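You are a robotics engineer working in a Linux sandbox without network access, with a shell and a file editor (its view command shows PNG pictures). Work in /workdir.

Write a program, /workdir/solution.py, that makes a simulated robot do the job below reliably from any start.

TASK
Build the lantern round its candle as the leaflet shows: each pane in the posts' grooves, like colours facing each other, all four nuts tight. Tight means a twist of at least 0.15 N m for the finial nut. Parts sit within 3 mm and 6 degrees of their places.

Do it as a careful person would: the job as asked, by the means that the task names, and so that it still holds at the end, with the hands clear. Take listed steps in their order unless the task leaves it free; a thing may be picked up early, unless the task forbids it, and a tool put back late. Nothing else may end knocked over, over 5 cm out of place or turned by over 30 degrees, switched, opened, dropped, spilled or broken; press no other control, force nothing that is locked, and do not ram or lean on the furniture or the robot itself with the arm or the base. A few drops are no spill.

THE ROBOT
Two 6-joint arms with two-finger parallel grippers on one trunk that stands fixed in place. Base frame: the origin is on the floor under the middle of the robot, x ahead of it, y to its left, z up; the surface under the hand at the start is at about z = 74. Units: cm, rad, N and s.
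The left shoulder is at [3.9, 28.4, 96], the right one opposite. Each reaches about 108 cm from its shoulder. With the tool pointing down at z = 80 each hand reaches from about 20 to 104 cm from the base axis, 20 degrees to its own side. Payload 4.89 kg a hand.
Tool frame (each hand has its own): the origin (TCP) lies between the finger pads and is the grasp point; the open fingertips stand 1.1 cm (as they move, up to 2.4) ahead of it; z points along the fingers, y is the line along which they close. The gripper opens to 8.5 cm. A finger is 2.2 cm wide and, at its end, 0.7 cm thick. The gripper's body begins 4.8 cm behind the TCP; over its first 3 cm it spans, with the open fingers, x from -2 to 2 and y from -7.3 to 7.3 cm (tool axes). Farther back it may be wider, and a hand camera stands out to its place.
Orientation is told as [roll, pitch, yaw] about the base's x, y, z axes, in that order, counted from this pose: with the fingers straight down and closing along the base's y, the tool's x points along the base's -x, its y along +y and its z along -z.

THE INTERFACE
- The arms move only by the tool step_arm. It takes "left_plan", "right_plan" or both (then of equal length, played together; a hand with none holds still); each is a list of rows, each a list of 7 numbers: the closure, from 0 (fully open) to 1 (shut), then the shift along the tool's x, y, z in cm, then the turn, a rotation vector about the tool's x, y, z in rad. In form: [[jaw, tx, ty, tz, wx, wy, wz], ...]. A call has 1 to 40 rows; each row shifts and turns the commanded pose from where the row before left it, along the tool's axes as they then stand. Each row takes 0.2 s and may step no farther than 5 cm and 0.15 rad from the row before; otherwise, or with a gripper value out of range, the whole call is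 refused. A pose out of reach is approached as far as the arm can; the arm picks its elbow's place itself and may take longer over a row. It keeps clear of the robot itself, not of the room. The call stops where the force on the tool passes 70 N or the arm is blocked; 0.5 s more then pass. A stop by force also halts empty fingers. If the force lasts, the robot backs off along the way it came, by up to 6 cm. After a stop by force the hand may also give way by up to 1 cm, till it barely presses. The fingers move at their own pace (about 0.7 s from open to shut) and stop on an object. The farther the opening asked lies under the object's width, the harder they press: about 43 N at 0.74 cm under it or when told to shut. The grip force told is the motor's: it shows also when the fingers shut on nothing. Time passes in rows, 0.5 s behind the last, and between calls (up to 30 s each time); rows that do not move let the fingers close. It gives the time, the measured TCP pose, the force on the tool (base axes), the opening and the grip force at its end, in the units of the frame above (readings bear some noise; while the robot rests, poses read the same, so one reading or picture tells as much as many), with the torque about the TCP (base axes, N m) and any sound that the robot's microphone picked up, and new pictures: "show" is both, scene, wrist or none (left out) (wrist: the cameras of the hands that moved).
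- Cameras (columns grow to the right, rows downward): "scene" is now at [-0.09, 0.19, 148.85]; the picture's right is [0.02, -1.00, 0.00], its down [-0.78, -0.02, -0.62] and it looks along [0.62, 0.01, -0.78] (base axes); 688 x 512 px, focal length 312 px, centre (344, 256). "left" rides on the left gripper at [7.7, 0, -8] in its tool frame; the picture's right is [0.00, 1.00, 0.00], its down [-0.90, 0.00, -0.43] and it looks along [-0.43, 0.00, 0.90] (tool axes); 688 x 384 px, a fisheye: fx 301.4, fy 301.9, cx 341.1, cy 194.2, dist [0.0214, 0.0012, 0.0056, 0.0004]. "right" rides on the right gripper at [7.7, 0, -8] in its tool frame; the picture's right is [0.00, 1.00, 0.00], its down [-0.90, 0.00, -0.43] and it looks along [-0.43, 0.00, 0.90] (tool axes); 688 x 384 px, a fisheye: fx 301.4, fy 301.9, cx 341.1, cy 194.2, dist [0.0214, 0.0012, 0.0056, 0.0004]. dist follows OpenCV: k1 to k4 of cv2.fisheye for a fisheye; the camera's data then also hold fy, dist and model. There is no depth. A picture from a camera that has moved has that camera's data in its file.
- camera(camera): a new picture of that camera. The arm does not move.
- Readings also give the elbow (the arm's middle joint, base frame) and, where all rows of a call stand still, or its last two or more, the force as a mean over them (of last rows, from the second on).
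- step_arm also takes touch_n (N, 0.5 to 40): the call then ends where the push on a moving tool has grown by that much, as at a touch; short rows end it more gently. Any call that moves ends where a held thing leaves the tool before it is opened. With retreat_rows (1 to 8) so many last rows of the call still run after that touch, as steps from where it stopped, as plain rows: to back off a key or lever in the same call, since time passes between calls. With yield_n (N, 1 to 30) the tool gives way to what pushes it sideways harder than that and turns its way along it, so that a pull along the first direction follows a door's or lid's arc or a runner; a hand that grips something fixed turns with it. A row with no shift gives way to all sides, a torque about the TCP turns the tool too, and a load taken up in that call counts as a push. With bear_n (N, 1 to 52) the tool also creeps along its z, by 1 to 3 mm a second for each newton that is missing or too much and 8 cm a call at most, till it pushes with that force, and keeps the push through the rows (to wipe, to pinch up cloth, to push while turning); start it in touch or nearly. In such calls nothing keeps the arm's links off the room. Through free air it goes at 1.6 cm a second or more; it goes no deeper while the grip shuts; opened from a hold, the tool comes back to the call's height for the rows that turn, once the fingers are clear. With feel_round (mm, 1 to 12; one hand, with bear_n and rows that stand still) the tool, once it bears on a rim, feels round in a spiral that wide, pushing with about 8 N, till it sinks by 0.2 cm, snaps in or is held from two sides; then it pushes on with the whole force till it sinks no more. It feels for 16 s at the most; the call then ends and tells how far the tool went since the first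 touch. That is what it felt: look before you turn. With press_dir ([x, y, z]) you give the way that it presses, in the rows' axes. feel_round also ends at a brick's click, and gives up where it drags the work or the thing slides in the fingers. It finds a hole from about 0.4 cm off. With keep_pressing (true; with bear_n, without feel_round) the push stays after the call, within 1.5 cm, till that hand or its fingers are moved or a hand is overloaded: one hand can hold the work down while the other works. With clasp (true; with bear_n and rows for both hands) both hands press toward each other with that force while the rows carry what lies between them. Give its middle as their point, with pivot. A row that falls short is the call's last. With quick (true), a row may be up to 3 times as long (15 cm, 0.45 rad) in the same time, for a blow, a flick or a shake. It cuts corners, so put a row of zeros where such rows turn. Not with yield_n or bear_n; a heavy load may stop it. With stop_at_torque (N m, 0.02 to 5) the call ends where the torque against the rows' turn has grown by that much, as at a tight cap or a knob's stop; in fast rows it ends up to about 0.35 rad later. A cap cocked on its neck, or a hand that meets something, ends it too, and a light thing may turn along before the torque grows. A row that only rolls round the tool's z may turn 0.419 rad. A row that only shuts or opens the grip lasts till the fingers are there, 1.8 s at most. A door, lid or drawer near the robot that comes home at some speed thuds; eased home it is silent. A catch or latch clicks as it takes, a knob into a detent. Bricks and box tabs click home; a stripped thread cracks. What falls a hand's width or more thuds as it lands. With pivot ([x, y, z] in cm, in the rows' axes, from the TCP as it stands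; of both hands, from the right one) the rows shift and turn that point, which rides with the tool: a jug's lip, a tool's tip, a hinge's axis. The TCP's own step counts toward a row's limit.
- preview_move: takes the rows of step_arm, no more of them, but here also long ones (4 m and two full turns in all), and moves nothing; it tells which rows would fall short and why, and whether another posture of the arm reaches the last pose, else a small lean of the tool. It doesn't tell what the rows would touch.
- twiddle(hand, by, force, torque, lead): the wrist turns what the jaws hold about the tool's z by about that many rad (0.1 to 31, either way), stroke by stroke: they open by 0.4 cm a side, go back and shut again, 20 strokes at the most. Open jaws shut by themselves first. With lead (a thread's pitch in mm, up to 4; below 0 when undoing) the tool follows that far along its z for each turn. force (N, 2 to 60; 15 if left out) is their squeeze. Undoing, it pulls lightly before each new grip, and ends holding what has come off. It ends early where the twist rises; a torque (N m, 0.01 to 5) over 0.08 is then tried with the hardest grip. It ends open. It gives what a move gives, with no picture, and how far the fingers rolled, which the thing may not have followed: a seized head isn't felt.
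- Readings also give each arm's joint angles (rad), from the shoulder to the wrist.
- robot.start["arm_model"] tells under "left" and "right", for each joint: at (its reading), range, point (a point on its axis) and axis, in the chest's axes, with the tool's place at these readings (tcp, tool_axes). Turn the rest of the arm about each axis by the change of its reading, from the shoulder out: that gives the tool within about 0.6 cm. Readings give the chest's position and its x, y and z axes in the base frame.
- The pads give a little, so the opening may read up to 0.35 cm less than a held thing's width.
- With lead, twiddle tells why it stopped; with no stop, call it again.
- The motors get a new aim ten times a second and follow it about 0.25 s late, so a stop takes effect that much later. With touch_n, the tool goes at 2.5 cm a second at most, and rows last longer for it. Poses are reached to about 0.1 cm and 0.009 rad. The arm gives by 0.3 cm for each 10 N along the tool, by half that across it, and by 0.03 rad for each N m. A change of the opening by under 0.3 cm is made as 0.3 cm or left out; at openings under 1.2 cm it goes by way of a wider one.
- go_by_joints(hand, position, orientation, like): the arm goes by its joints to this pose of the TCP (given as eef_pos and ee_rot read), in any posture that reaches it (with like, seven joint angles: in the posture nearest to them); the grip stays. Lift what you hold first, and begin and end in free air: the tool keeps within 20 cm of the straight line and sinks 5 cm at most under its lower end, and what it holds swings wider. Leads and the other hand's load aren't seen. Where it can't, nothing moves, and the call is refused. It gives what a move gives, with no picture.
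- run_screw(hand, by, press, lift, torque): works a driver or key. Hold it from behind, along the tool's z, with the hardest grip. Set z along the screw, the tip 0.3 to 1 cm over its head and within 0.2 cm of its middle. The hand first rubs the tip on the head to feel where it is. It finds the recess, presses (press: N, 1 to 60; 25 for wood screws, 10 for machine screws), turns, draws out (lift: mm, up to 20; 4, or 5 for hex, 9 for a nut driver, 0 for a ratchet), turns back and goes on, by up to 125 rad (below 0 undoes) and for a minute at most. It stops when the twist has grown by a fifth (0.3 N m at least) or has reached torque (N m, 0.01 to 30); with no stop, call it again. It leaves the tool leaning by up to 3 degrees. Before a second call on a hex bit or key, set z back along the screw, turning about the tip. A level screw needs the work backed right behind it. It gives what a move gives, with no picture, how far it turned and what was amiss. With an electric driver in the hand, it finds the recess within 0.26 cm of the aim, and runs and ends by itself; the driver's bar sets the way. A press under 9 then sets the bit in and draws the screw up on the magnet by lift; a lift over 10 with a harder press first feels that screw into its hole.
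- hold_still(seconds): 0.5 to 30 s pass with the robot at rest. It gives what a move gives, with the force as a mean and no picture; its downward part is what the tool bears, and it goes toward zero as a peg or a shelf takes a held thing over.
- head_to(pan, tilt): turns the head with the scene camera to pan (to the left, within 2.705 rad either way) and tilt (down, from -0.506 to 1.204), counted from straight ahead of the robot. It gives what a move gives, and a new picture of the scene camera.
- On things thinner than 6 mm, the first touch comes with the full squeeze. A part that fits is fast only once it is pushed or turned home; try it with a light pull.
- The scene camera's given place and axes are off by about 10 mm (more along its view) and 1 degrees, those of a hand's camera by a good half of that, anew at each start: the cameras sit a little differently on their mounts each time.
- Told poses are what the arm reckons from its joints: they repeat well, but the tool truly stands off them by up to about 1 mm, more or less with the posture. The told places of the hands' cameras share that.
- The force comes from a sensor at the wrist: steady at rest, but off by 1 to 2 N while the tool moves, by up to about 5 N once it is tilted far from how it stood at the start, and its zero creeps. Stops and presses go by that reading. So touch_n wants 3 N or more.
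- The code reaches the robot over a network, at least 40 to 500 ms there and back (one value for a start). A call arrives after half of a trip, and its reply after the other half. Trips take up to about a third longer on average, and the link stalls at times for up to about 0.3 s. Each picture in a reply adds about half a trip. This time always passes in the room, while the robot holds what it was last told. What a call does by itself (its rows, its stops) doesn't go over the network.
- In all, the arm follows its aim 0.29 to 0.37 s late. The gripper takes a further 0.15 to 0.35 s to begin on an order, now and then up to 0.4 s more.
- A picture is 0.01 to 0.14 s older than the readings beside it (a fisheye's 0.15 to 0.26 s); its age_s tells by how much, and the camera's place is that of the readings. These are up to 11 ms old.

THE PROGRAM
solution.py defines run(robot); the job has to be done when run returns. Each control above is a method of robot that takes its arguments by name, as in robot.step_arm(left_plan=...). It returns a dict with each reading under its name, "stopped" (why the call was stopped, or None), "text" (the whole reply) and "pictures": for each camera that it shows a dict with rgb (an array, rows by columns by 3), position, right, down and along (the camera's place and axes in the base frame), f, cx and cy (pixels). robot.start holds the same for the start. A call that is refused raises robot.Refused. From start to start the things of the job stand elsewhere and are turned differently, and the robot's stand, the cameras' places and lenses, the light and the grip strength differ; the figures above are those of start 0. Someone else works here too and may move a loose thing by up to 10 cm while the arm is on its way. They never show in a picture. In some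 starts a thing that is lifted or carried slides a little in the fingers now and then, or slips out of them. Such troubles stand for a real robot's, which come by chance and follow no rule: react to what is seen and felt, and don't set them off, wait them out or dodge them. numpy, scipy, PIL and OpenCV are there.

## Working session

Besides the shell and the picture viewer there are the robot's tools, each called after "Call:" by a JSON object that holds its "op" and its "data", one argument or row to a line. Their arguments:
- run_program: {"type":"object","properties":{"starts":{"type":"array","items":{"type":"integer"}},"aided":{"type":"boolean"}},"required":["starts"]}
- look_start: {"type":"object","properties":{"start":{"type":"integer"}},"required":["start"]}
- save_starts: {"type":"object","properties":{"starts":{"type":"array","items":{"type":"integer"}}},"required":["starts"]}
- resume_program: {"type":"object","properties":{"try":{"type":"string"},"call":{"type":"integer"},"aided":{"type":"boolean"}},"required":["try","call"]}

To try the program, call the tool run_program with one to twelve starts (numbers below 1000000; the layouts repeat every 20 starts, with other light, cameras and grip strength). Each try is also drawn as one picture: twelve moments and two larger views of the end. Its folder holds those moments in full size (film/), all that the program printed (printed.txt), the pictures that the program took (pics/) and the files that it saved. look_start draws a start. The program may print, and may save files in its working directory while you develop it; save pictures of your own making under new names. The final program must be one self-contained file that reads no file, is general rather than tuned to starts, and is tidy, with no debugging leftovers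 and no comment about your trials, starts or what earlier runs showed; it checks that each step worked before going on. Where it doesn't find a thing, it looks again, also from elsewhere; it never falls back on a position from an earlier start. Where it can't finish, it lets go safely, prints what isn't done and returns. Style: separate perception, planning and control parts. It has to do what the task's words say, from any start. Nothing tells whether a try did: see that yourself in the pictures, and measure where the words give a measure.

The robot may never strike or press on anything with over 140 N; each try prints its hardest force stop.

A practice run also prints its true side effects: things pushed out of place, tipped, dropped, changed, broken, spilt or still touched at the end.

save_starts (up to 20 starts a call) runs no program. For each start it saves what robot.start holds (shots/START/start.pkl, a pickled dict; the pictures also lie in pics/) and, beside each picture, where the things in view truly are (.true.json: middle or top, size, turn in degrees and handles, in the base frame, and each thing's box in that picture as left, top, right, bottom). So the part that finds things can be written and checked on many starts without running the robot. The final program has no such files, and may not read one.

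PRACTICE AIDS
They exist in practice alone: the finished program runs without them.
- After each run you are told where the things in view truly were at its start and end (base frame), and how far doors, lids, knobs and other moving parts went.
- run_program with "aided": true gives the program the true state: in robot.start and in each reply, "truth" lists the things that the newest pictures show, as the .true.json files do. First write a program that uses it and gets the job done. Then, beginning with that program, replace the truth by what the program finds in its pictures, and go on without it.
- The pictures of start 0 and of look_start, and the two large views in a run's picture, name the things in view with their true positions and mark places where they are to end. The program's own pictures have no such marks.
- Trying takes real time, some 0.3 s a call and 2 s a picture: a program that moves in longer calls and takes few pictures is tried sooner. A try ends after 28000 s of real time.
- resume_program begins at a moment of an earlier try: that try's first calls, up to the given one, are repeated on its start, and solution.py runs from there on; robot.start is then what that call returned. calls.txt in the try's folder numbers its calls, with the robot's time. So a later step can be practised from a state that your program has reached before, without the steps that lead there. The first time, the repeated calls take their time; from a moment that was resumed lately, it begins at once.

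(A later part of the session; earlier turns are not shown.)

```bash
cd /workdir && ls && cat src/a_geometry.py && cat build.py dbg.py exphead.py
```

```text
build.py
cal1.py
cal2.py
cal4.pkl
cal4b.pkl
dbg.py
exp1.py
exp2.py
exp3.py
exp4.py
exp5.py
exp6.py
exphead.py
explib.py
m1.py
m2.py
m3.py
mount4.pkl
ov.py
pc.py
pics
runs
shots
solution.py
src
start0
t.py
t1.py
t2.py
tmp.pkl
truthtab.py
v
vw.py
"""Builds the leaded lantern: candle, posts, panes, roof and nuts, in the leaflet's order.

Units are cm, rad and N. A pose is a 4 x 4 matrix. A part's own frame has its
origin in the middle of its foot, with z up.
"""
from dataclasses import dataclass, field

import cv2
import numpy as np
from scipy.ndimage import gaussian_filter1d
from scipy.spatial.transform import Rotation

# =============================================================================
# The kit, the hand and geometry helpers
# =============================================================================

QUARTER = np.pi / 2

BASE_HALF, BASE_FLOOR, BASE_RIM = 6.9, 1.2, 1.1
RING_INNER, RING_OUTER, RING_TOP = 2.32, 2.61, 1.85
ROD_OFFSET, ROD_TOP = 5.2, 13.4
CANDLE_RADIUS, CANDLE_HEIGHT = 2.2, 5.45
POST_HALF, POST_HEIGHT, BORE_RADIUS = 1.0, 11.0, 0.35
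PANE_HALF, PANE_SKIN, PANE_HEIGHT = 4.5, 0.15, 10.8
ROOF_HALF, ROOF_PLATE, ROOF_HOLE = 6.6, 0.3, 0.4
KNOB_RADIUS, KNOB_TOP = 1.7, 4.2
NUT_RADIUS, NUT_COLLAR, NUT_HEIGHT = 1.3, 1.3, 2.2
BOARD_TOP, RACK_FLOOR = 1.4, 0.8

FULL_OPENING = 8.5
FINGERS_DOWN = np.diag([-1.0, 1.0, -1.0])


def pose(position=(0, 0, 0), axes=None):
    result = np.eye(4)
    result[:3, 3] = position
    if axes is not None:
        result[:3, :3] = axes
    return result


def rotation(vector):
    return cv2.Rodrigues(np.asarray(vector, float))[0]


def rotation_vector(axes):
    return Rotation.from_matrix(axes[:3, :3]).as_rotvec()


def upright(position, yaw=0.0):
    return pose(position, rotation([0, 0, yaw]))


def tool_pose(position, yaw=0.0, tilt=0.0):
    """Fingers down, turned by yaw, and leaning away from the hand's camera by tilt."""
    return pose(position, rotation([0, 0, yaw]) @ rotation([0, -tilt, 0]) @ FINGERS_DOWN)


def inverse(frame):
    return pose(-frame[:3, :3].T @ frame[:3, 3], frame[:3, :3].T)


def carry_points(frame, points):
    return np.asarray(points, float) @ frame[:3, :3].T + frame[:3, 3]


def shifted(frame, offset):
    return pose(frame[:3, 3] + offset, frame[:3, :3])


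def raised(frame, height):
    return shifted(frame, [0, 0, height])


def at_height(frame, z):
    return raised(frame, z - frame[2, 3])


def nudged(frame, step):
    """The frame shifted by step[:3] and turned by step[3:], both in its own axes."""
    return frame @ pose(step[:3], rotation(step[3:]))


def yaw_of(frame):
    """The turn about the vertical, read from the y axis so that it also suits a leaning tool."""
    return np.arctan2(-frame[0, 1], frame[1, 1])


def lean_of(frame):
    return np.arccos(min(1.0, abs(frame[2, 2])))


def wrapped(angle, period=2 * np.pi):
    return (angle + period / 2) % period - period / 2


def gap(first, second):
    """The distance between two frames, seen from above."""
    return float(np.hypot(*(first[:2, 3] - second[:2, 3])))


def fingertip(opening):
    """How far the fingertips stand ahead of the TCP."""
    return 1.1 + 5.4 * (np.sqrt(1 - ((opening / 2 - 0.5) / 5.715) ** 2) - 0.755)


def hand_boxes(opening):
    """The gripper as (middle, half sizes) boxes in the tool frame."""
    tip, half = fingertip(opening), opening / 2
    boxes = [((0, 0, -6.3), (2.0, 7.3 - 0.15 * (FULL_OPENING - opening), 1.5))]
    for side in (-1, 1):
        boxes.append(((0, side * (half + 0.4), tip - 1.0), (1.1, 0.4, 1.0)))
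        boxes.append(((0, side * (half + 0.7), tip - 3.0), (1.15, 0.7, 1.0)))
        boxes.append(((0, side * (half + 1.9), (tip - 8.6) / 2), (1.9, 1.6, (tip + 1.0) / 2)))
    return [(np.array(middle, float), np.array(size)) for middle, size in boxes]


_PITCH = np.radians(25.5)
NOMINAL_MOUNT = pose([7.7, 0, -8], np.array([[0, 1, 0],
                                             [-np.cos(_PITCH), 0, -np.sin(_PITCH)],
                                             [-np.sin(_PITCH), 0, np.cos(_PITCH)]]).T)
import sys,re
out=[]
for f in sys.argv[1:]:
    s=open(f).read()
    s=re.sub(r'^from [a-z]_\w+ import \*\n','',s,flags=re.M)
    out.append(s.strip('\n'))
open('/workdir/solution.py','w').write('\n\n\n'.join(out)+'\n')
import pickle as _pk
np.set_printoptions(precision=3,suppress=True,linewidth=170)
_look=Arm.look; _N=[0]
def _look2(self):
    v=_look(self); import inspect
    d=dict(v.__dict__); d['rgb']=v.rgb.astype(np.uint8); d['side']=self.side; d['by']=[f.function for f in inspect.stack()[1:5]]; d['t']=self.reading['time_s']
    _pk.dump(d,open('view%03d.pkl'%_N[0],'wb')); print('   [view %d t=%.0f %s]'%(_N[0],d['t'],d['by'][0])); _N[0]+=1
    return v
Arm.look=_look2
def P(T): return np.r_[T[:3,3],rotation_vector(T)]
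def st(a,tag): print(tag,'tcp',a.pose[:3,3],'rot',a.reading[a.side+'_ee_rot'],'F',a.force,'M',a.reading[a.side+'_moment'],'w',a.opening,a.reading[a.side+'_grasp_force'],'t',a.reading['time_s'],(a.reading['stopped'] or '')[:40])
def tr(a,name): print('   truth',[(t['centre'],t['yaw'],t['tilt']) for t in a.robot.camera(camera=a.side)['truth'] if name in t['name']])
def extra(a): print('   TEXT',[l for l in a.reading['text'].split('\n') if not l.startswith(('left_','right_','chest','head','time'))])
def setup(robot):
    L,R=Arm(robot,'left'),Arm(robot,'right')
    R.mount=nudged(NOMINAL_MOUNT,np.array([-0.13,0.9,-0.22,0.004,0.004,-0.002])); L.mount=nudged(NOMINAL_MOUNT,np.array([-0.3,0,0.68,0.005,0.001,-0.013]))
    return L,R,{'left':upright([65.99,2.495,74.02]),'right':upright([66.025,2.484,73.975])},{'left':tool_pose([45,50,102]),'right':tool_pose([45,-50,102])}
```

```bash
cd /workdir && cat src/b_fit.py src/e_control.py
```

```text
from a_geometry import *
# =============================================================================
# Perception: cameras and the fitting of edge models
# =============================================================================


class View:
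    """A picture with its camera's pose. A hand's view also knows the tool's pose and opening."""

    def __init__(self, picture, tcp=None, mount=None, opening=None):
        self.rgb = picture["rgb"].astype(np.float32)
        self.focal = np.array([picture["f"], picture.get("fy", picture["f"])])
        self.centre = np.array([picture["cx"], picture["cy"]])
        self.dist = picture.get("dist")
        left, _, right = np.linalg.svd(np.column_stack([picture[k] for k in ("right", "down", "along")]))
        self.camera = pose(picture["position"], left @ right)
        self.tool, self.opening = None, opening
        if tcp is not None:
            self.tool = pose(tcp, self.camera[:3, :3] @ NOMINAL_MOUNT[:3, :3].T)
            self.camera = self.tool @ mount

    @property
    def eye(self):
        return self.camera[:3, 3]

    def _bend(self, angle):
        return 1 + sum(k * angle ** (2 * n + 2) for n, k in enumerate(self.dist))

    def pixels(self, local):
        """Where points, given in the camera's frame, show in the picture."""
        if self.dist is None:
            return local[..., :2] / np.maximum(local[..., 2:], 1e-3) * self.focal + self.centre
        radius = np.maximum(np.hypot(local[..., 0], local[..., 1]), 1e-9)
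        angle = np.minimum(np.arctan2(radius, local[..., 2]), 1.6)
        return local[..., :2] * (angle * self._bend(angle) / radius)[..., None] * self.focal + self.centre

    def project(self, points):
        return self.pixels(carry_points(inverse(self.camera), points))

    def rays(self, pixels):
        flat = (np.asarray(pixels, float) - self.centre) / self.focal
        if self.dist is None:
            local = np.concatenate([flat, np.ones_like(flat[..., :1])], -1)
        else:
            bent = angle = np.maximum(np.linalg.norm(flat, axis=-1), 1e-9)
            for _ in range(6):
                angle = bent / self._bend(np.minimum(angle, 1.4))
            local = np.concatenate([flat * (np.sin(angle) / bent)[..., None], np.cos(angle)[..., None]], -1)
        return local @ self.camera[:3, :3].T

    def on_plane(self, pixels, z):
        rays = self.rays(pixels)
        return self.eye + rays * ((z - self.eye[2]) / np.minimum(rays[..., 2], -1e-3))[..., None]

    def framed(self, pixels, margin=4):
        rows, columns = self.rgb.shape[:2]
        inside = ((pixels > margin) & (pixels < [columns - margin, rows - margin])).all(-1)
        if self.dist is not None:
            inside &= np.linalg.norm(pixels - self.centre, axis=-1) < 330
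        return inside

    def sees(self, points):
        """Which points are in the picture and not behind the hand's own fingers."""
        seen = self.framed(self.project(points))
        if self.tool is not None:
            back = inverse(self.tool)
            eye, ends = carry_points(back, self.eye), carry_points(back, points)
            for middle, half in hand_boxes(self.opening):
                seen &= ~crosses_box(eye - middle, ends - middle, half + 0.06)
        return seen

    def colours(self, pixels):
        return resample(self.rgb, pixels)


def resample(image, pixels):
    grid = np.asarray(pixels, np.float32).reshape(len(pixels), -1, 2)
    values = cv2.remap(image, grid, None, cv2.INTER_CUBIC, borderMode=cv2.BORDER_REPLICATE)
    return values.reshape(np.shape(pixels)[:-1] + image.shape[2:])


def crosses_box(start, ends, half):
    """Whether each line from start to an end passes through the box of these half sizes round the origin."""
    way = ends - start
    way = np.where(np.abs(way) < 1e-9, 1e-9, way)
    first, second = (-half - start) / way, (half - start) / way
    enter, leave = np.minimum(first, second).max(-1), np.maximum(first, second).min(-1)
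    return (enter < leave) & (enter < 1) & (leave > 0)


GAMMA = 2.2

# How an edge's inner side differs from its outer side, as a direction in RGB.
ANY = np.zeros(3)
DARKER = -np.array([0.75, 0.6, 0.28])
BRASSY = np.array([0.75, 0.55, -0.37])
LESS_BLUE = np.array([0.3, 0.0, -0.95])
PALER = np.array([0.1, 0.4, 0.9])


class Edges:
    """Points along a part's edges: place, direction, outward side, contrast and name of each."""

    def __init__(self):
        self.rows, self.names = np.zeros((0, 4, 3)), np.zeros(0, "U8")

    def add(self, name, points, along, outward, contrast):
        self.rows = np.concatenate([self.rows, np.stack(np.broadcast_arrays(points, along, outward, contrast), 1)])
        self.names = np.concatenate([self.names, [name] * len(points)])

    def line(self, name, start, end, outward, contrast, spacing, margin=0.12):
        start, end = np.array(start, float), np.array(end, float)
        length = np.linalg.norm(end - start)
        steps = np.linspace(margin, length - margin, max(2, round(length / spacing)))[:, None]
        along = (end - start) / length
        self.add(name, start + steps * along, along, np.array(outward, float), contrast)

    def circle(self, name, middle, radius, contrast, count, eye=None, facing=None):
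        """With facing 1 or -1, only the arc that is turned to the eye or away from it."""
        angles = np.linspace(0, 2 * np.pi, count, endpoint=False)
        outward = np.stack([np.cos(angles), np.sin(angles), 0 * angles], 1)
        if facing:
            outward = outward[facing * (outward @ (eye - middle) - radius) > 0]
        self.add(name, middle + radius * outward, np.cross([0, 0, 1], outward), outward, contrast)

    def flanks(self, name, radius, low, high, eye, contrast, spacing):
        """The two outlines of an upright cylinder."""
        distance = np.hypot(*eye[:2])
        if distance > 1.5 * radius:
            for side in (-1, 1):
                angle = np.arctan2(eye[1], eye[0]) + side * np.arccos(radius / distance)
                out = np.array([np.cos(angle), np.sin(angle), 0])
                self.line(name, radius * out + [0, 0, low], radius * out + [0, 0, high], out, contrast, spacing)


def box_sides(half_x, half_y):
    """For each side of an upright box: its normal, its direction, its distance and its half length."""
    for quarter in range(4):
        axes = rotation([0, 0, quarter * QUARTER])
        depth, half = (half_x, half_y) if quarter % 2 == 0 else (half_y, half_x)
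        yield axes[:, 0], axes[:, 1], depth, half


def box_flanks(edges, half_x, half_y, low, high, eye, contrast, spacing):
    """The upright edges of a box that bound it against what lies behind."""
    for x in (-half_x, half_x):
        for y in (-half_y, half_y):
            if ((eye[0] - x) * x > 0) != ((eye[1] - y) * y > 0):
                out = np.cross([0, 0, 1], eye - [x, y, 0])
                out *= np.sign(out @ [x, y, 0]) / np.linalg.norm(out)
                edges.line("flank", [x, y, low], [x, y, high], out, contrast, spacing)


UP = np.array([0, 0, 1.0])


def base_edges(eye):
    edges = Edges()
    for out, along, depth, half in box_sides(BASE_HALF, BASE_HALF):
        if eye @ out < depth + 0.3:
            middle = out * depth + UP * BASE_RIM
            edges.line("plate", middle - along * half, middle + along * half, out, DARKER, 0.55, 0.6)
    edges.circle("ring", UP * RING_TOP, RING_OUTER, BRASSY, 48, eye, -1)
    edges.circle("ring", UP * RING_TOP, RING_INNER, -BRASSY, 48, eye, 1)
    return edges


def candle_edges(eye):
    edges = Edges()
    edges.circle("top", UP * CANDLE_HEIGHT, CANDLE_RADIUS, PALER, 48, eye, -1)
    edges.circle("brim", UP * CANDLE_HEIGHT, CANDLE_RADIUS, ANY, 48, eye, 1)
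    edges.flanks("flank", CANDLE_RADIUS, 1.0, CANDLE_HEIGHT, eye, ANY, 0.4)
    return edges


def post_edges(eye):
    edges = Edges()
    edges.circle("bore", UP * POST_HEIGHT, BORE_RADIUS, DARKER, 20)
    for out, along, depth, half in box_sides(POST_HALF, POST_HALF):
        for side in (-1, 1):
            start, end = out * depth + side * along * 0.2, out * depth + side * along * half
            edges.line("top", start + UP * POST_HEIGHT, end + UP * POST_HEIGHT, out, ANY, 0.16)
            if eye @ out > depth + 1:
                edges.line("foot", start, end, out, ANY, 0.16)
    box_flanks(edges, POST_HALF, POST_HALF, 0.2, POST_HEIGHT - 0.2, eye, ANY, 0.45)
    return edges


def pane_edges(eye):
    edges = Edges()
    for out, along, depth, half in box_sides(PANE_HALF, PANE_SKIN):
        start, end = out * depth - along * half, out * depth + along * half
        name, spacing, margin = ("top", 0.35, 0.2) if half > 1 else ("end", 0.03, 0.12)
        edges.line(name, start + UP * PANE_HEIGHT, end + UP * PANE_HEIGHT, out, ANY, spacing, margin)
        if eye @ out > depth + 1:
            edges.line("foot", start, end, out, ANY, spacing, margin)
    box_flanks(edges, PANE_HALF, PANE_SKIN, 0.2, PANE_HEIGHT - 0.2, eye, ANY, 0.4)
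    return edges


def roof_edges(eye):
    edges = Edges()
    for out, along, depth, half in box_sides(ROOF_HALF, ROOF_HALF):
        middle = out * depth + UP * (ROOF_PLATE if eye @ out < depth else 0)
        edges.line("plate", middle - along * half, middle + along * half, out, DARKER, 0.45, 0.4)
    edges.circle("knob", UP * KNOB_TOP, KNOB_RADIUS, BRASSY, 32, eye, -1)
    return edges


def nut_edges(eye):
    edges = Edges()
    edges.circle("collar", UP * NUT_COLLAR, NUT_RADIUS, LESS_BLUE, 60)
    return edges


def find_steps(view, pixels, normals, contrasts, reach):
    """For each pixel, the offset along its normal to the nearest fitting step in colour, and its strength."""
    offsets = np.arange(-reach - 2, reach + 2.01, 0.25)
    sideways = normals[:, ::-1] * [-1, 1]
    grid = (pixels[:, None, None] + offsets[:, None, None] * normals[:, None, None]
            + np.array([-1.2, 0, 1.2])[:, None] * sideways[:, None, None])
    profiles = np.maximum(view.colours(grid).mean(2), 0) + 1
    if reach < 2:                                   # a lens blurs light, not pixel values
        level = profiles.mean(1, keepdims=True)
        profiles = level * (profiles / level) ** GAMMA / GAMMA
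    fall = -4 * gaussian_filter1d(profiles, 2.8, axis=1, order=1, mode="nearest")
    slope = np.where(contrasts.any(1)[:, None], np.einsum("nsc,nc->ns", fall, contrasts),
                     np.linalg.norm(fall, axis=2))
    peaks = (slope >= np.roll(slope, 1, 1)) & (slope > np.roll(slope, -1, 1)) & (np.abs(offsets) <= reach)
    merit = np.sqrt(np.maximum(slope, 0)) * peaks * np.exp(-0.5 * (offsets / (reach + 0.5)) ** 2)
    rows, best = np.arange(len(pixels)), np.clip(merit.argmax(1), 2, len(offsets) - 3)
    before, top, after = (slope[rows, best + step] for step in (-2, 0, 2))
    fine = np.clip(0.5 * (before - after) / np.minimum(before - 2 * top + after, -1e-6), -1, 1)
    return offsets[best] + 0.5 * fine, np.where(merit[rows, best] > 0, top, 0)


@dataclass
class Fit:
    """A fitted pose, and for each point that was in view its edge's name and whether it was met."""
    pose: np.ndarray
    mount_step: np.ndarray
    names: np.ndarray
    met: np.ndarray

    def share(self, *names):
        chosen = np.isin(self.names, names) if names else np.ones(len(self.met), bool)
        return float(self.met[chosen].mean()) if chosen.sum() >= 2 else 0.0


def match_edges(view, camera, place, model, reach, hidden):
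    """Model points with the pixels at which their edges show, the edges' normals and their strength."""
    local = inverse(camera) @ place
    edges = model(inverse(local)[:3, 3])
    world = carry_points(place, edges.rows[:, 0])
    keep = view.sees(world)
    if hidden:
        keep &= ~hidden(view, world)
    points, along, outward, contrasts = edges.rows[keep].transpose(1, 0, 2)
    if not len(points):
        return points, np.zeros((0, 2)), np.zeros((0, 2)), np.zeros(0), edges.names[keep]
    pixels, ahead, outside = (view.pixels(carry_points(local, points + 0.01 * way)) for way in (0, along, outward))
    normals = (ahead - pixels)[:, ::-1] * [-1, 1]
    normals *= np.where(((outside - pixels) * normals).sum(1) < 0, -1, 1)[:, None]
    normals /= np.linalg.norm(normals, axis=1, keepdims=True) + 1e-12
    offsets, strength = find_steps(view, pixels, normals, contrasts, reach)
    return points, pixels + offsets[:, None] * normals, normals, strength, edges.names[keep]


def fit_edges(views, model, start, spread, reaches=(6, 3, 1.5, 1.5), mount_spread=(0,) * 6, hidden=None,
              pivot=(0, 0, 0)):
    """Moves a model from its start pose until its edges lie on those in the views.

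    spread tells how far each shift and turn about the pivot may be off (0 holds it);
    mount_spread does the same for the camera on its hand.
    """
    spread = np.array([*spread, *mount_spread], float)
    free, step = np.flatnonzero(spread), np.zeros(12)

    def poses(step):
        place = nudged(start @ pose(pivot), step[:6]) @ inverse(pose(pivot))
        return place, [nudged(view.camera, step[6:]) for view in views]

    def misses(step):
        place, cameras = poses(step)
        return np.concatenate([
            ((view.pixels(carry_points(inverse(camera) @ place, points)) - pixels) * normals).sum(1)
            for view, camera, (points, pixels, normals, _, _) in zip(views, cameras, matches)])

    for reach in reaches:
        place, cameras = poses(step)
        matches = [match_edges(view, camera, place, model, reach, hidden) for view, camera in zip(views, cameras)]
        strength = np.concatenate([match[3] for match in matches])
        trust = np.clip((strength - 1.5) / 8, 0, 1) / 0.5 ** 2
        for softness in (0.6 * reach, 0.3 * reach, 0.25 * reach):
            miss = misses(step)
            slopes = np.stack([(misses(step + 1e-4 * np.eye(12)[n]) - miss) / 1e-4 for n in free], 1)
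            weighted = slopes.T * trust / (1 + (miss / softness) ** 2)
            prior = 1 / spread[free] ** 2
            step[free] -= np.linalg.solve(weighted @ slopes + np.diag(prior), weighted @ miss + prior * step[free])
    met = (np.abs(misses(step)) < 0.9) & (strength > 2.5)
    return Fit(poses(step)[0], step[6:], np.concatenate([match[4] for match in matches]), met)


def calibrate(views, base):
    """The base's pose and the camera's true mount, from one hand's views of the base."""
    fit = fit_edges(views, base_edges, base, (2, 2, 0.15, 0, 0, 0.1), (16, 10, 5, 2.5, 1.5, 1.5),
                    mount_spread=(0.6, 0.6, 0.6, 0.015, 0.015, 0.015))
    return fit, nudged(inverse(views[0].tool) @ views[0].camera, fit.mount_step)
from b_fit import *
# =============================================================================
# Control: one arm
# =============================================================================


class Setback(Exception):
    """A step didn't work out; the hand is to be freed and the step tried anew."""


class Arm:
    """Moves one hand through poses, grips, and takes the hand's pictures."""

    STILL = [0.0] * 6

    def __init__(self, robot, side):
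        self.robot, self.side = robot, side
        self.shoulder = np.array(robot.start["arm_model"][side]["point"][0][:2])
        self.mount = NOMINAL_MOUNT
        self.reading = robot.start
        self.aim = self.pose
        self.jaw = 0.0

    @property
    def pose(self):
        axes = Rotation.from_euler("xyz", self.reading[self.side + "_ee_rot"]).as_matrix()
        return pose(self.reading[self.side + "_eef_pos"], axes @ FINGERS_DOWN)

    @property
    def opening(self):
        return self.reading[self.side + "_width"]

    @property
    def force(self):
        return np.array(self.reading.get(self.side + "_mean force", self.reading[self.side + "_ft_force"]))

    def wrist_yaw(self, frame):
        """The tool's yaw, counted so that the last joint needn't pass its stop."""
        bearing = np.arctan2(*(frame[:2, 3] - self.shoulder)[::-1])
        return bearing + wrapped(yaw_of(frame) - bearing)

    def _between(self, start, end, stride):
        """Poses from start to end, easing in and out."""
        yaws = [self.wrist_yaw(frame) for frame in (start, end)]
        first, last = (rotation([0, 0, -yaw]) @ frame[:3, :3] for yaw, frame in zip(yaws, (start, end)))
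        swing, way = rotation_vector(first.T @ last), end[:3, 3] - start[:3, 3]
        size = max(np.linalg.norm(way) / stride, (abs(yaws[1] - yaws[0]) + np.linalg.norm(swing)) / 0.14)
        count = int(np.ceil(size + 1e-6))
        steps = np.ones(count) if count < 3 or stride < 1 else np.array([0.35, 0.7, *np.ones(count - 2), 0.7, 0.35])
        return [pose(start[:3, 3] + part * way,
                     rotation([0, 0, yaws[0] + part * (yaws[1] - yaws[0])]) @ first @ rotation(part * swing))
                for part in np.cumsum(steps) / steps.sum()]

    def send(self, rows, **options):
        plan = [[float(value) for value in (self.jaw, *row)] for row in rows]
        self.reading = self.robot.step_arm(**{self.side + "_plan": plan}, **options)
        return self.reading["stopped"]

    def follow(self, *targets, stride=4.0, **options):
        """Goes through the targets. Returns why it stopped early, or None."""
        frames = [self.aim]
        for target in targets:
            frames += self._between(frames[-1], target, stride)
        steps = [inverse(before) @ after for before, after in zip(frames, frames[1:])]
        rows = [[*step[:3, 3], *rotation_vector(step)] for step in steps] + [self.STILL] * 2
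        for first in range(0, len(rows), 40):
            stopped = self.send(rows[first:first + 40], **options)
            if stopped:
                self.aim = self.pose
                return stopped
        self.aim = frames[-1]
        return None

    def move(self, *targets, stride=4.0):
        """Goes through free air."""
        for _ in range(3):
            stopped = self.follow(*targets, stride=stride)
            if stopped:
                raise Setback(f"the {self.side} hand was stopped: {stopped}")
            miss = inverse(self.aim) @ self.pose
            if np.linalg.norm(miss[:3, 3]) < 0.12 and np.linalg.norm(rotation_vector(miss)) < 0.012:
                return
            self.aim, targets = self.pose, targets[-1:]
        if np.linalg.norm(miss[:3, 3]) > 0.5:
            raise Setback(f"the {self.side} hand fell short of its aim")

    def feel(self, target, force=5.0, stride=0.45):
        """Goes slowly to the target. True if it touched something on the way."""
        return self.follow(target, stride=stride, touch_n=force) is not None

    def grip(self, opening):
        self.jaw = float(np.clip(1 - opening / FULL_OPENING, 0, 1))
        self.send([self.STILL])
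        return self.opening

    def look(self):
        picture = self.robot.camera(camera=self.side)["pictures"][self.side]
        return View(picture, self.pose[:3, 3], self.mount, self.opening)
```

```bash
cd /workdir && cat exp5.py exp6.py ov.py truthtab.py t2.py
```

```text
def P(T): return np.r_[T[:3,3],rotation_vector(T)]
def st(a,tag): print(tag,'tcp',a.pose[:3,3],'rot',a.reading[a.side+'_ee_rot'],'F',a.force,'M',a.reading[a.side+'_moment'],'w',a.opening,a.reading[a.side+'_grasp_force'],'t',a.reading['time_s'],a.reading['stopped'] or '')
def tr(a,name): print('   truth',[(t['centre'],t['yaw'],t['tilt']) for t in a.robot.camera(camera=a.side)['truth'] if name in t['name']])
def run(robot):
    A={s:Arm(robot,s) for s in('left','right')}; L,R=A['left'],A['right']
    park={'left':tool_pose([45,50,102]),'right':tool_pose([45,-50,102])}
    B={}
    R.move(park['right'])
    for a in(L,R):
        V=[]
        for yaw,tilt,off in((0,0,(0,0,0)),(1.57,0,(0,0,0)),(-1.57,0,(0,0,0)),(0,-.45,(4,0,0)),(0,.3,(-3,0,2)),(0,0,(4,5,4))):
            a.move(tool_pose(np.array([66,2.5,92.])+off,yaw,tilt)); V.append(a.look())
        f,a.mount=calibrate(V,upright([66.5,2,74])); B[a.side]=f.pose
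        print(a.side,P(f.pose),f.mount_step,f.share())
        a.move(park[a.side])
    # table height by touch
    for w in(0,2.6,4.4,8.5):
        R.move(tool_pose([45,-25,90]),tool_pose([45,-25,77.5])) if w==0 else R.move(tool_pose([45,-25,77.5]))
        R.grip(w); R.feel(tool_pose([45,-25,74.8]),4,.1); st(R,'table %.1f tip %.2f'%(w,fingertip(w)))
        R.move(tool_pose([45,-25,77.5]))
    R.move(tool_pose([45,-25,90]))
    # candle
    z=B['right'][2,3]
    R.grip(6.5); R.move(tool_pose([55.6,-33.1,88])); v=R.look()
    f=fit_edges([v],candle_edges,upright([55.6,-33.1,z]),(1,1,0,0,0,0)); print('candle',P(f.pose),f.share())
    G=tool_pose([0,0,4.9]); print(R.feel(f.pose@G)); R.look(); R.grip(0); st(R,'candle held')
    R.move(raised(f.pose@G,15)); st(R,'lifted'); R.look()
    R.move(raised(B['right']@G,15),raised(B['right']@G,2.4)); R.look()
    R.feel(raised(B['right']@G,.4),4,.2); st(R,'candle down'); R.grip(5.6); R.move(raised(B['right']@G,12)); tr(R,'candle')
    R.move(park['right'])
    z=B['left'][2,3]; L.grip(3.6)
    for (px,py),(sx,sy),yaw0,yaw1 in(((67.4,20.9),(-1,1),0,0),((66.9,14.3),(-1,-1),0,QUARTER),((73.9,20.4),(1,1),0,-QUARTER),((73.5,13.9),(1,-1),-QUARTER,QUARTER)):
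        L.move(tool_pose([px,py,98],yaw0-.07),tool_pose([px,py,91],yaw0-.07)); v=L.look()
        f=fit_edges([v],post_edges,upright([px,py,z+1.4],yaw0-.07),(1,1,0,0,0,.1)); print('post',P(f.pose),f.share(),f.share('bore'),f.share('top'))
        G=tool_pose([0,0,POST_HEIGHT-1.0]); L.move(raised(f.pose@G,3.8)); print(L.feel(f.pose@G)); L.look(); L.grip(0); st(L,'post held')
        held=inverse(L.pose)@f.pose
        L.move(raised(f.pose@G,2.5),stride=.8); st(L,'lift');L.move(raised(f.pose@G,13)); v=L.look()
        f=fit_edges([v],post_edges,v.tool@held,(.2,.2,.3,.02,.02,.02),pivot=(0,0,10)); print('in hand',P(inverse(v.tool@held)@f.pose),[f.share(n) for n in('bore','top','flank','foot')])
        goal=B['left']@upright([sx*5.2,sy*5.2,ROD_TOP+.3],yaw1)
        L.move(raised(goal,.7)@inverse(held),goal@inverse(held)); v=L.look()
        f=fit_edges([v],post_edges,v.tool@held,(.2,.2,.3,.02,.02,.02),pivot=(0,0,10)); print('in hand',P(inverse(v.tool@held)@f.pose),[f.share(n) for n in('bore','top','flank','foot')])
        held=inverse(v.tool)@f.pose
        for k in range(4):
            e=(goal[:3,3]-(L.pose@held)[:3,3]); print('  err',e)
            if np.hypot(*e[:2])<.035: break
            L.follow(shifted(L.aim,e*[1,1,0]))
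        st(L,'above'); t=L.feel(raised(L.aim,-2),5,.15); st(L,'enter')
        if t:
            L.send([L.STILL]*3,bear_n=6,feel_round=3); print(L.reading['text']); L.aim=L.pose; st(L,'felt')
        for k in range(4):
            t=L.feel(raised(L.aim,-3),8); st(L,'down')
            if t: break
        L.grip(3.6); st(L,'released'); L.move(raised(L.aim,6)); L.look(); tr(L,'post')
        L.move(at_height(L.aim,98))
def run(robot):
    L,R,B,park=setup(robot)
    L.move(park['left']); z=B['right'][2,3]
    for (px,py),(gx,gy,gyaw),tilt in(((77,-21.5),(0,5.2,0),0),((76.6,-17.5),(0,-5.2,0),.44),((76.2,-13.5),(5.2,0,QUARTER),.44),((75.8,-9.6),(-5.2,0,QUARTER),0)):
        R.grip(2.6); T=upright([px,py,z+.8],.105); G=tool_pose([0,0,PANE_HEIGHT-.6],0,tilt)
        R.move(at_height(T@G,98),raised(T@G,7)); v=R.look()
        f=fit_edges([v],pane_edges,T,(.5,.5,0,0,0,.05)); print('pane',P(f.pose),[f.share(n) for n in('end','top','flank','foot')])
        R.move(raised(f.pose@G,3.8)); print(R.feel(f.pose@G)); R.look(); R.grip(0); st(R,'pane held')
        held=inverse(R.pose)@f.pose
        R.move(raised(f.pose@G,3.2),stride=.8); st(R,'lift');R.move(raised(f.pose@G,13)); v=R.look()
        goal=B['right']@upright([gx,gy,12.2+.3],gyaw)
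        R.move(raised(goal,1.3)@inverse(held),goal@inverse(held)); v=R.look()
        f=fit_edges([v],pane_edges,v.tool@held,(.2,.2,.3,.01,.01,.01),pivot=(0,0,10)); print('in hand',P(inverse(v.tool@held)@f.pose),[f.share(n) for n in('end','top','flank','foot')])
        print('err',P(inverse(goal)@R.pose@held))
        st(R,'above'); t=R.feel(raised(R.aim,-1.5),4,.15); st(R,'enter')
        if t:
            R.look(); R.send([R.STILL]*3,bear_n=5,feel_round=3,press_dir=list(R.pose[:3,:3].T@[0,0,-1.])); extra(R); R.aim=R.pose; st(R,'felt')
        for k in range(4):
            t=R.feel(raised(R.aim,-3),6); st(R,'down')
            if t: break
        R.grip(2); st(R,'released'); R.move(raised(R.aim,7)); R.look(); tr(R,'pane')
        R.move(at_height(R.aim,98))
    R.move(park['right']); z=B['left'][2,3]
    L.grip(5.5); T=upright([48.8,20.9,z],-.07); G=tool_pose([0,0,4.6])
    L.move(at_height(T@G,98),raised(T@G,8)); v=L.look()
    f=fit_edges([v],roof_edges,T,(.5,.5,0,0,0,.05)); print('roof',P(f.pose),[f.share(n) for n in('plate','knob')])
    print(L.feel(f.pose@G)); L.look(); L.grip(0); st(L,'roof held'); held=inverse(L.pose)@f.pose
    L.move(raised(f.pose@G,15)); st(L,'lift'); L.look()
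    goal=B['left']@upright([0,0,ROD_TOP+.3])
    L.move(raised(goal,1.3)@inverse(held),goal@inverse(held)); v=L.look()
    f=fit_edges([v],roof_edges,v.tool@held,(.2,.2,.3,.02,.02,.02),pivot=(0,0,3)); print('in hand',P(inverse(v.tool@held)@f.pose),[f.share(n) for n in('plate','knob')])
    print('err',P(inverse(goal)@L.pose@held))
    t=L.feel(raised(L.aim,-2),4,.15); st(L,'enter'); L.look(); L.grip(5); L.move(raised(L.aim,7)); L.look(); tr(L,'roof')
    L.move(park['left'])
    R.grip(4.2); z=B['right'][2,3]; T=upright([54.1,-12.7,z]); G=tool_pose([0,0,2.65])
    R.move(at_height(T@G,98),raised(T@G,6)); v=R.look()
    f=fit_edges([v],nut_edges,T,(.5,.5,0,0,0,0)); print('nut',P(f.pose),f.share())
    print(R.feel(f.pose@G)); R.look(); R.grip(0); st(R,'nut held'); held=inverse(R.pose)@f.pose
    R.move(raised(f.pose@G,15)); R.look()
    goal=B['right']@upright([-5.2,-5.2,ROD_TOP+.3])
    R.move(raised(goal,1.3)@inverse(held),goal@inverse(held)); v=R.look()
    print('err',P(inverse(goal)@R.pose@held))
    t=R.feel(raised(R.aim,-1),4,.1); st(R,'nut touch'); R.look(); tr(R,'nut')
import sys,glob,pickle
sys.path.insert(0,'/workdir/src')
from b_fit import *
from vw import grid
np.set_printoptions(precision=3,suppress=True,linewidth=170)
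def P(T): return np.r_[T[:3,3],rotation_vector(T)]
def rdir(r): return glob.glob(f'/workdir/runs/{r:03d}_*')[0]
def lv(r,n):
    d=pickle.load(open(f'{rdir(r)}/view{n:03d}.pkl','rb')); v=View.__new__(View); v.__dict__.update(d); v.rgb=v.rgb.astype(np.float32); return v
def show(v,box=None,f=3,fits=(),g=.6,at=None,size=(160,160)):
    if at is not None:
        c=v.project(np.array(at,float)); box=(int(np.clip(c[0]-size[0]/2,0,688-size[0])),int(np.clip(c[1]-size[1]/2,0,v.rgb.shape[0]-size[1])),*size)
    x0,y0,w,h=box or (0,0,688,v.rgb.shape[0])
    a=(255*(np.clip(v.rgb[y0:y0+h,x0:x0+w,::-1],0,255)/255.)**g).astype(np.uint8)
    a=cv2.resize(a,None,fx=f,fy=f,interpolation=cv2.INTER_CUBIC)
    for model,T in fits:
        e=model(carry_points(inverse(T),v.eye)); W=carry_points(T,e.rows[:,0]); s=v.sees(W)
        for p,ok in zip(v.project(W),s):
            q=((p-[x0,y0]+.5)*f-.5)
            cv2.circle(a,(int(round(q[0])),int(round(q[1]))),1,(0,0,255) if ok else (255,128,0),-1)
    return a
import json,glob
def truth(s):
    T={}
    for f in glob.glob(f'/workdir/shots/{s}/pics/*.true.json'):
        for t in json.load(open(f))['things']:
            T[(t['name'],tuple(t['centre']))]=t
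    by={}
    for k,t in sorted(T.items()):
        by.setdefault(t['name'],[]).append(t)
    return by
if __name__=='__main__':
  for s in range(20):
    by=truth(s)
    f=lambda n:' '.join('(%.0f,%.0f%s)'%(t['centre'][0],t['centre'][1],'' if n in('finial nut','lantern candle') else ',%d'%t['yaw']) for t in by.get(n,[]))
    print(s,'B',f('lantern base'),'PB',f('peg board'),'RK',f('pane rack'),'RF',f('lantern roof'),'C',f('lantern candle'),'N',f('finial nut'),[k for k in by if k not in('lantern base','peg board','pane rack','lantern roof','lantern candle','finial nut','amber pane','violet pane','grooved post')], set(tuple(t['size']) for l in by.values() for t in l if t['name'] in ('lantern candle','grooved post','amber pane')))
from ov import *
import b_fit,vw
from scipy.optimize import minimize
S=vw.load(4)
def geomfit(V,model,T,names,mount=True,spread=(2,2,.5,0,0,.1)):
    """fit pose+mount+geometry constants"""
    x0=np.array([getattr(b_fit,n) for n in names]); 
    f=fit_edges(V,model,T,spread,(16,10,5,2.5,1.5,1.5) if mount else (6,3,1.5),mount_spread=(.6,.6,.6,.015,.015,.015) if mount else (0,)*6)
    T=f.pose; ms=f.mount_step
    for v in V: v.camera=nudged(v.camera,ms)
    x=np.r_[np.zeros(12),x0]; sp=np.r_[spread,[1]*6 if mount else [0]*6,np.ones(len(names))]; free=np.flatnonzero(sp)
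    def setg(x):
        for n,a in zip(names,x[12:]): setattr(b_fit,n,a)
    for it in range(3):
        setg(x); Tc=nudged(T,x[:6]); M=[];eyes=[]
        for v in V:
            cam=nudged(v.camera,x[6:12]); eye=inverse(inverse(cam)@Tc)[:3,3]; e=model(eye)
            keep=v.sees(carry_points(Tc,e.rows[:,0])); M.append((eye,keep,match_edges(v,cam,Tc,model,1.5,None)))
        def res(x):
            setg(x); out=[]
            for v,(eye,keep,m) in zip(V,M):
                e=model(eye)
                if len(e.rows)!=len(keep): out.append(np.zeros(len(m[0]))); continue
                out.append(((v.pixels(carry_points(inverse(nudged(v.camera,x[6:12]))@nudged(T,x[:6]),e.rows[keep,0]))-m[1])*m[2]).sum(1)*(m[3]>5))
            return np.concatenate(out)
        r=res(x); J=np.stack([(res(x+1e-6*np.eye(len(x))[i])-r)/1e-6 for i in free],1); w=1/(1+(r/.3)**2)
        H=(J.T*w)@J+np.eye(len(free))*1e-3; x[free]-=np.linalg.solve(H,(J.T*w)@r)
    print(P(nudged(T,x[:6])),ms+x[6:12],dict(zip(names,x[12:].round(3).tolist())),np.median(abs(r)).round(3))
    for n,a in zip(names,x0): setattr(b_fit,n,a)
    return inverse(V[0].tool)@nudged(V[0].camera,x[6:12])
if __name__=='__main__':
  M={}
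  for h in('left','right'):
    V=[View(s['pic'],s['read'][h+'_eef_pos'],NOMINAL_MOUNT,8.5) for s in S if s['hand']==h]
    M[h]=geomfit(V,base_edges,upright([66,2.5,74]),['BASE_RIM','RING_INNER','RING_OUTER'])
  pickle.dump(M,open('mount4.pkl','wb'))
  def L(n,h):
    v=lv(7,n); v.camera=v.tool@M[h]; return v
  geomfit([L(12,'right'),L(13,'right')],candle_edges,upright([55.6,-33.1,74.5]),['CANDLE_RADIUS'],False,(1,1,1,0,0,0))
  for n in(16,21,26,31):
        V=[L(n,'left'),L(n+1,'left')]
        T=upright([*V[1].tool[:2,3],75.4],yaw_of(V[1].tool))
        f=fit_edges(V,post_edges,T,(1,1,.3,0,0,.1)); f1=fit_edges(V[:1],post_edges,T,(1,1,0,0,0,.1))
        print(' post 2view',P(f.pose)[:3],'1view',P(f1.pose)[:3],end=' ')
        held=inverse(V[1].tool)@f.pose
        for k in(2,3):
            v=L(n+k,'left'); f=fit_edges([v],post_edges,v.tool@held,(.2,.2,.3,.02,.02,.02),pivot=(0,0,10)); print(P(inverse(v.tool@inverse(tool_pose([0,0,10])))@f.pose),end=' ')
        print()
        geomfit(V,post_edges,T,['BORE_RADIUS','POST_HALF'],False,(1,1,.3,0,0,.1))
```

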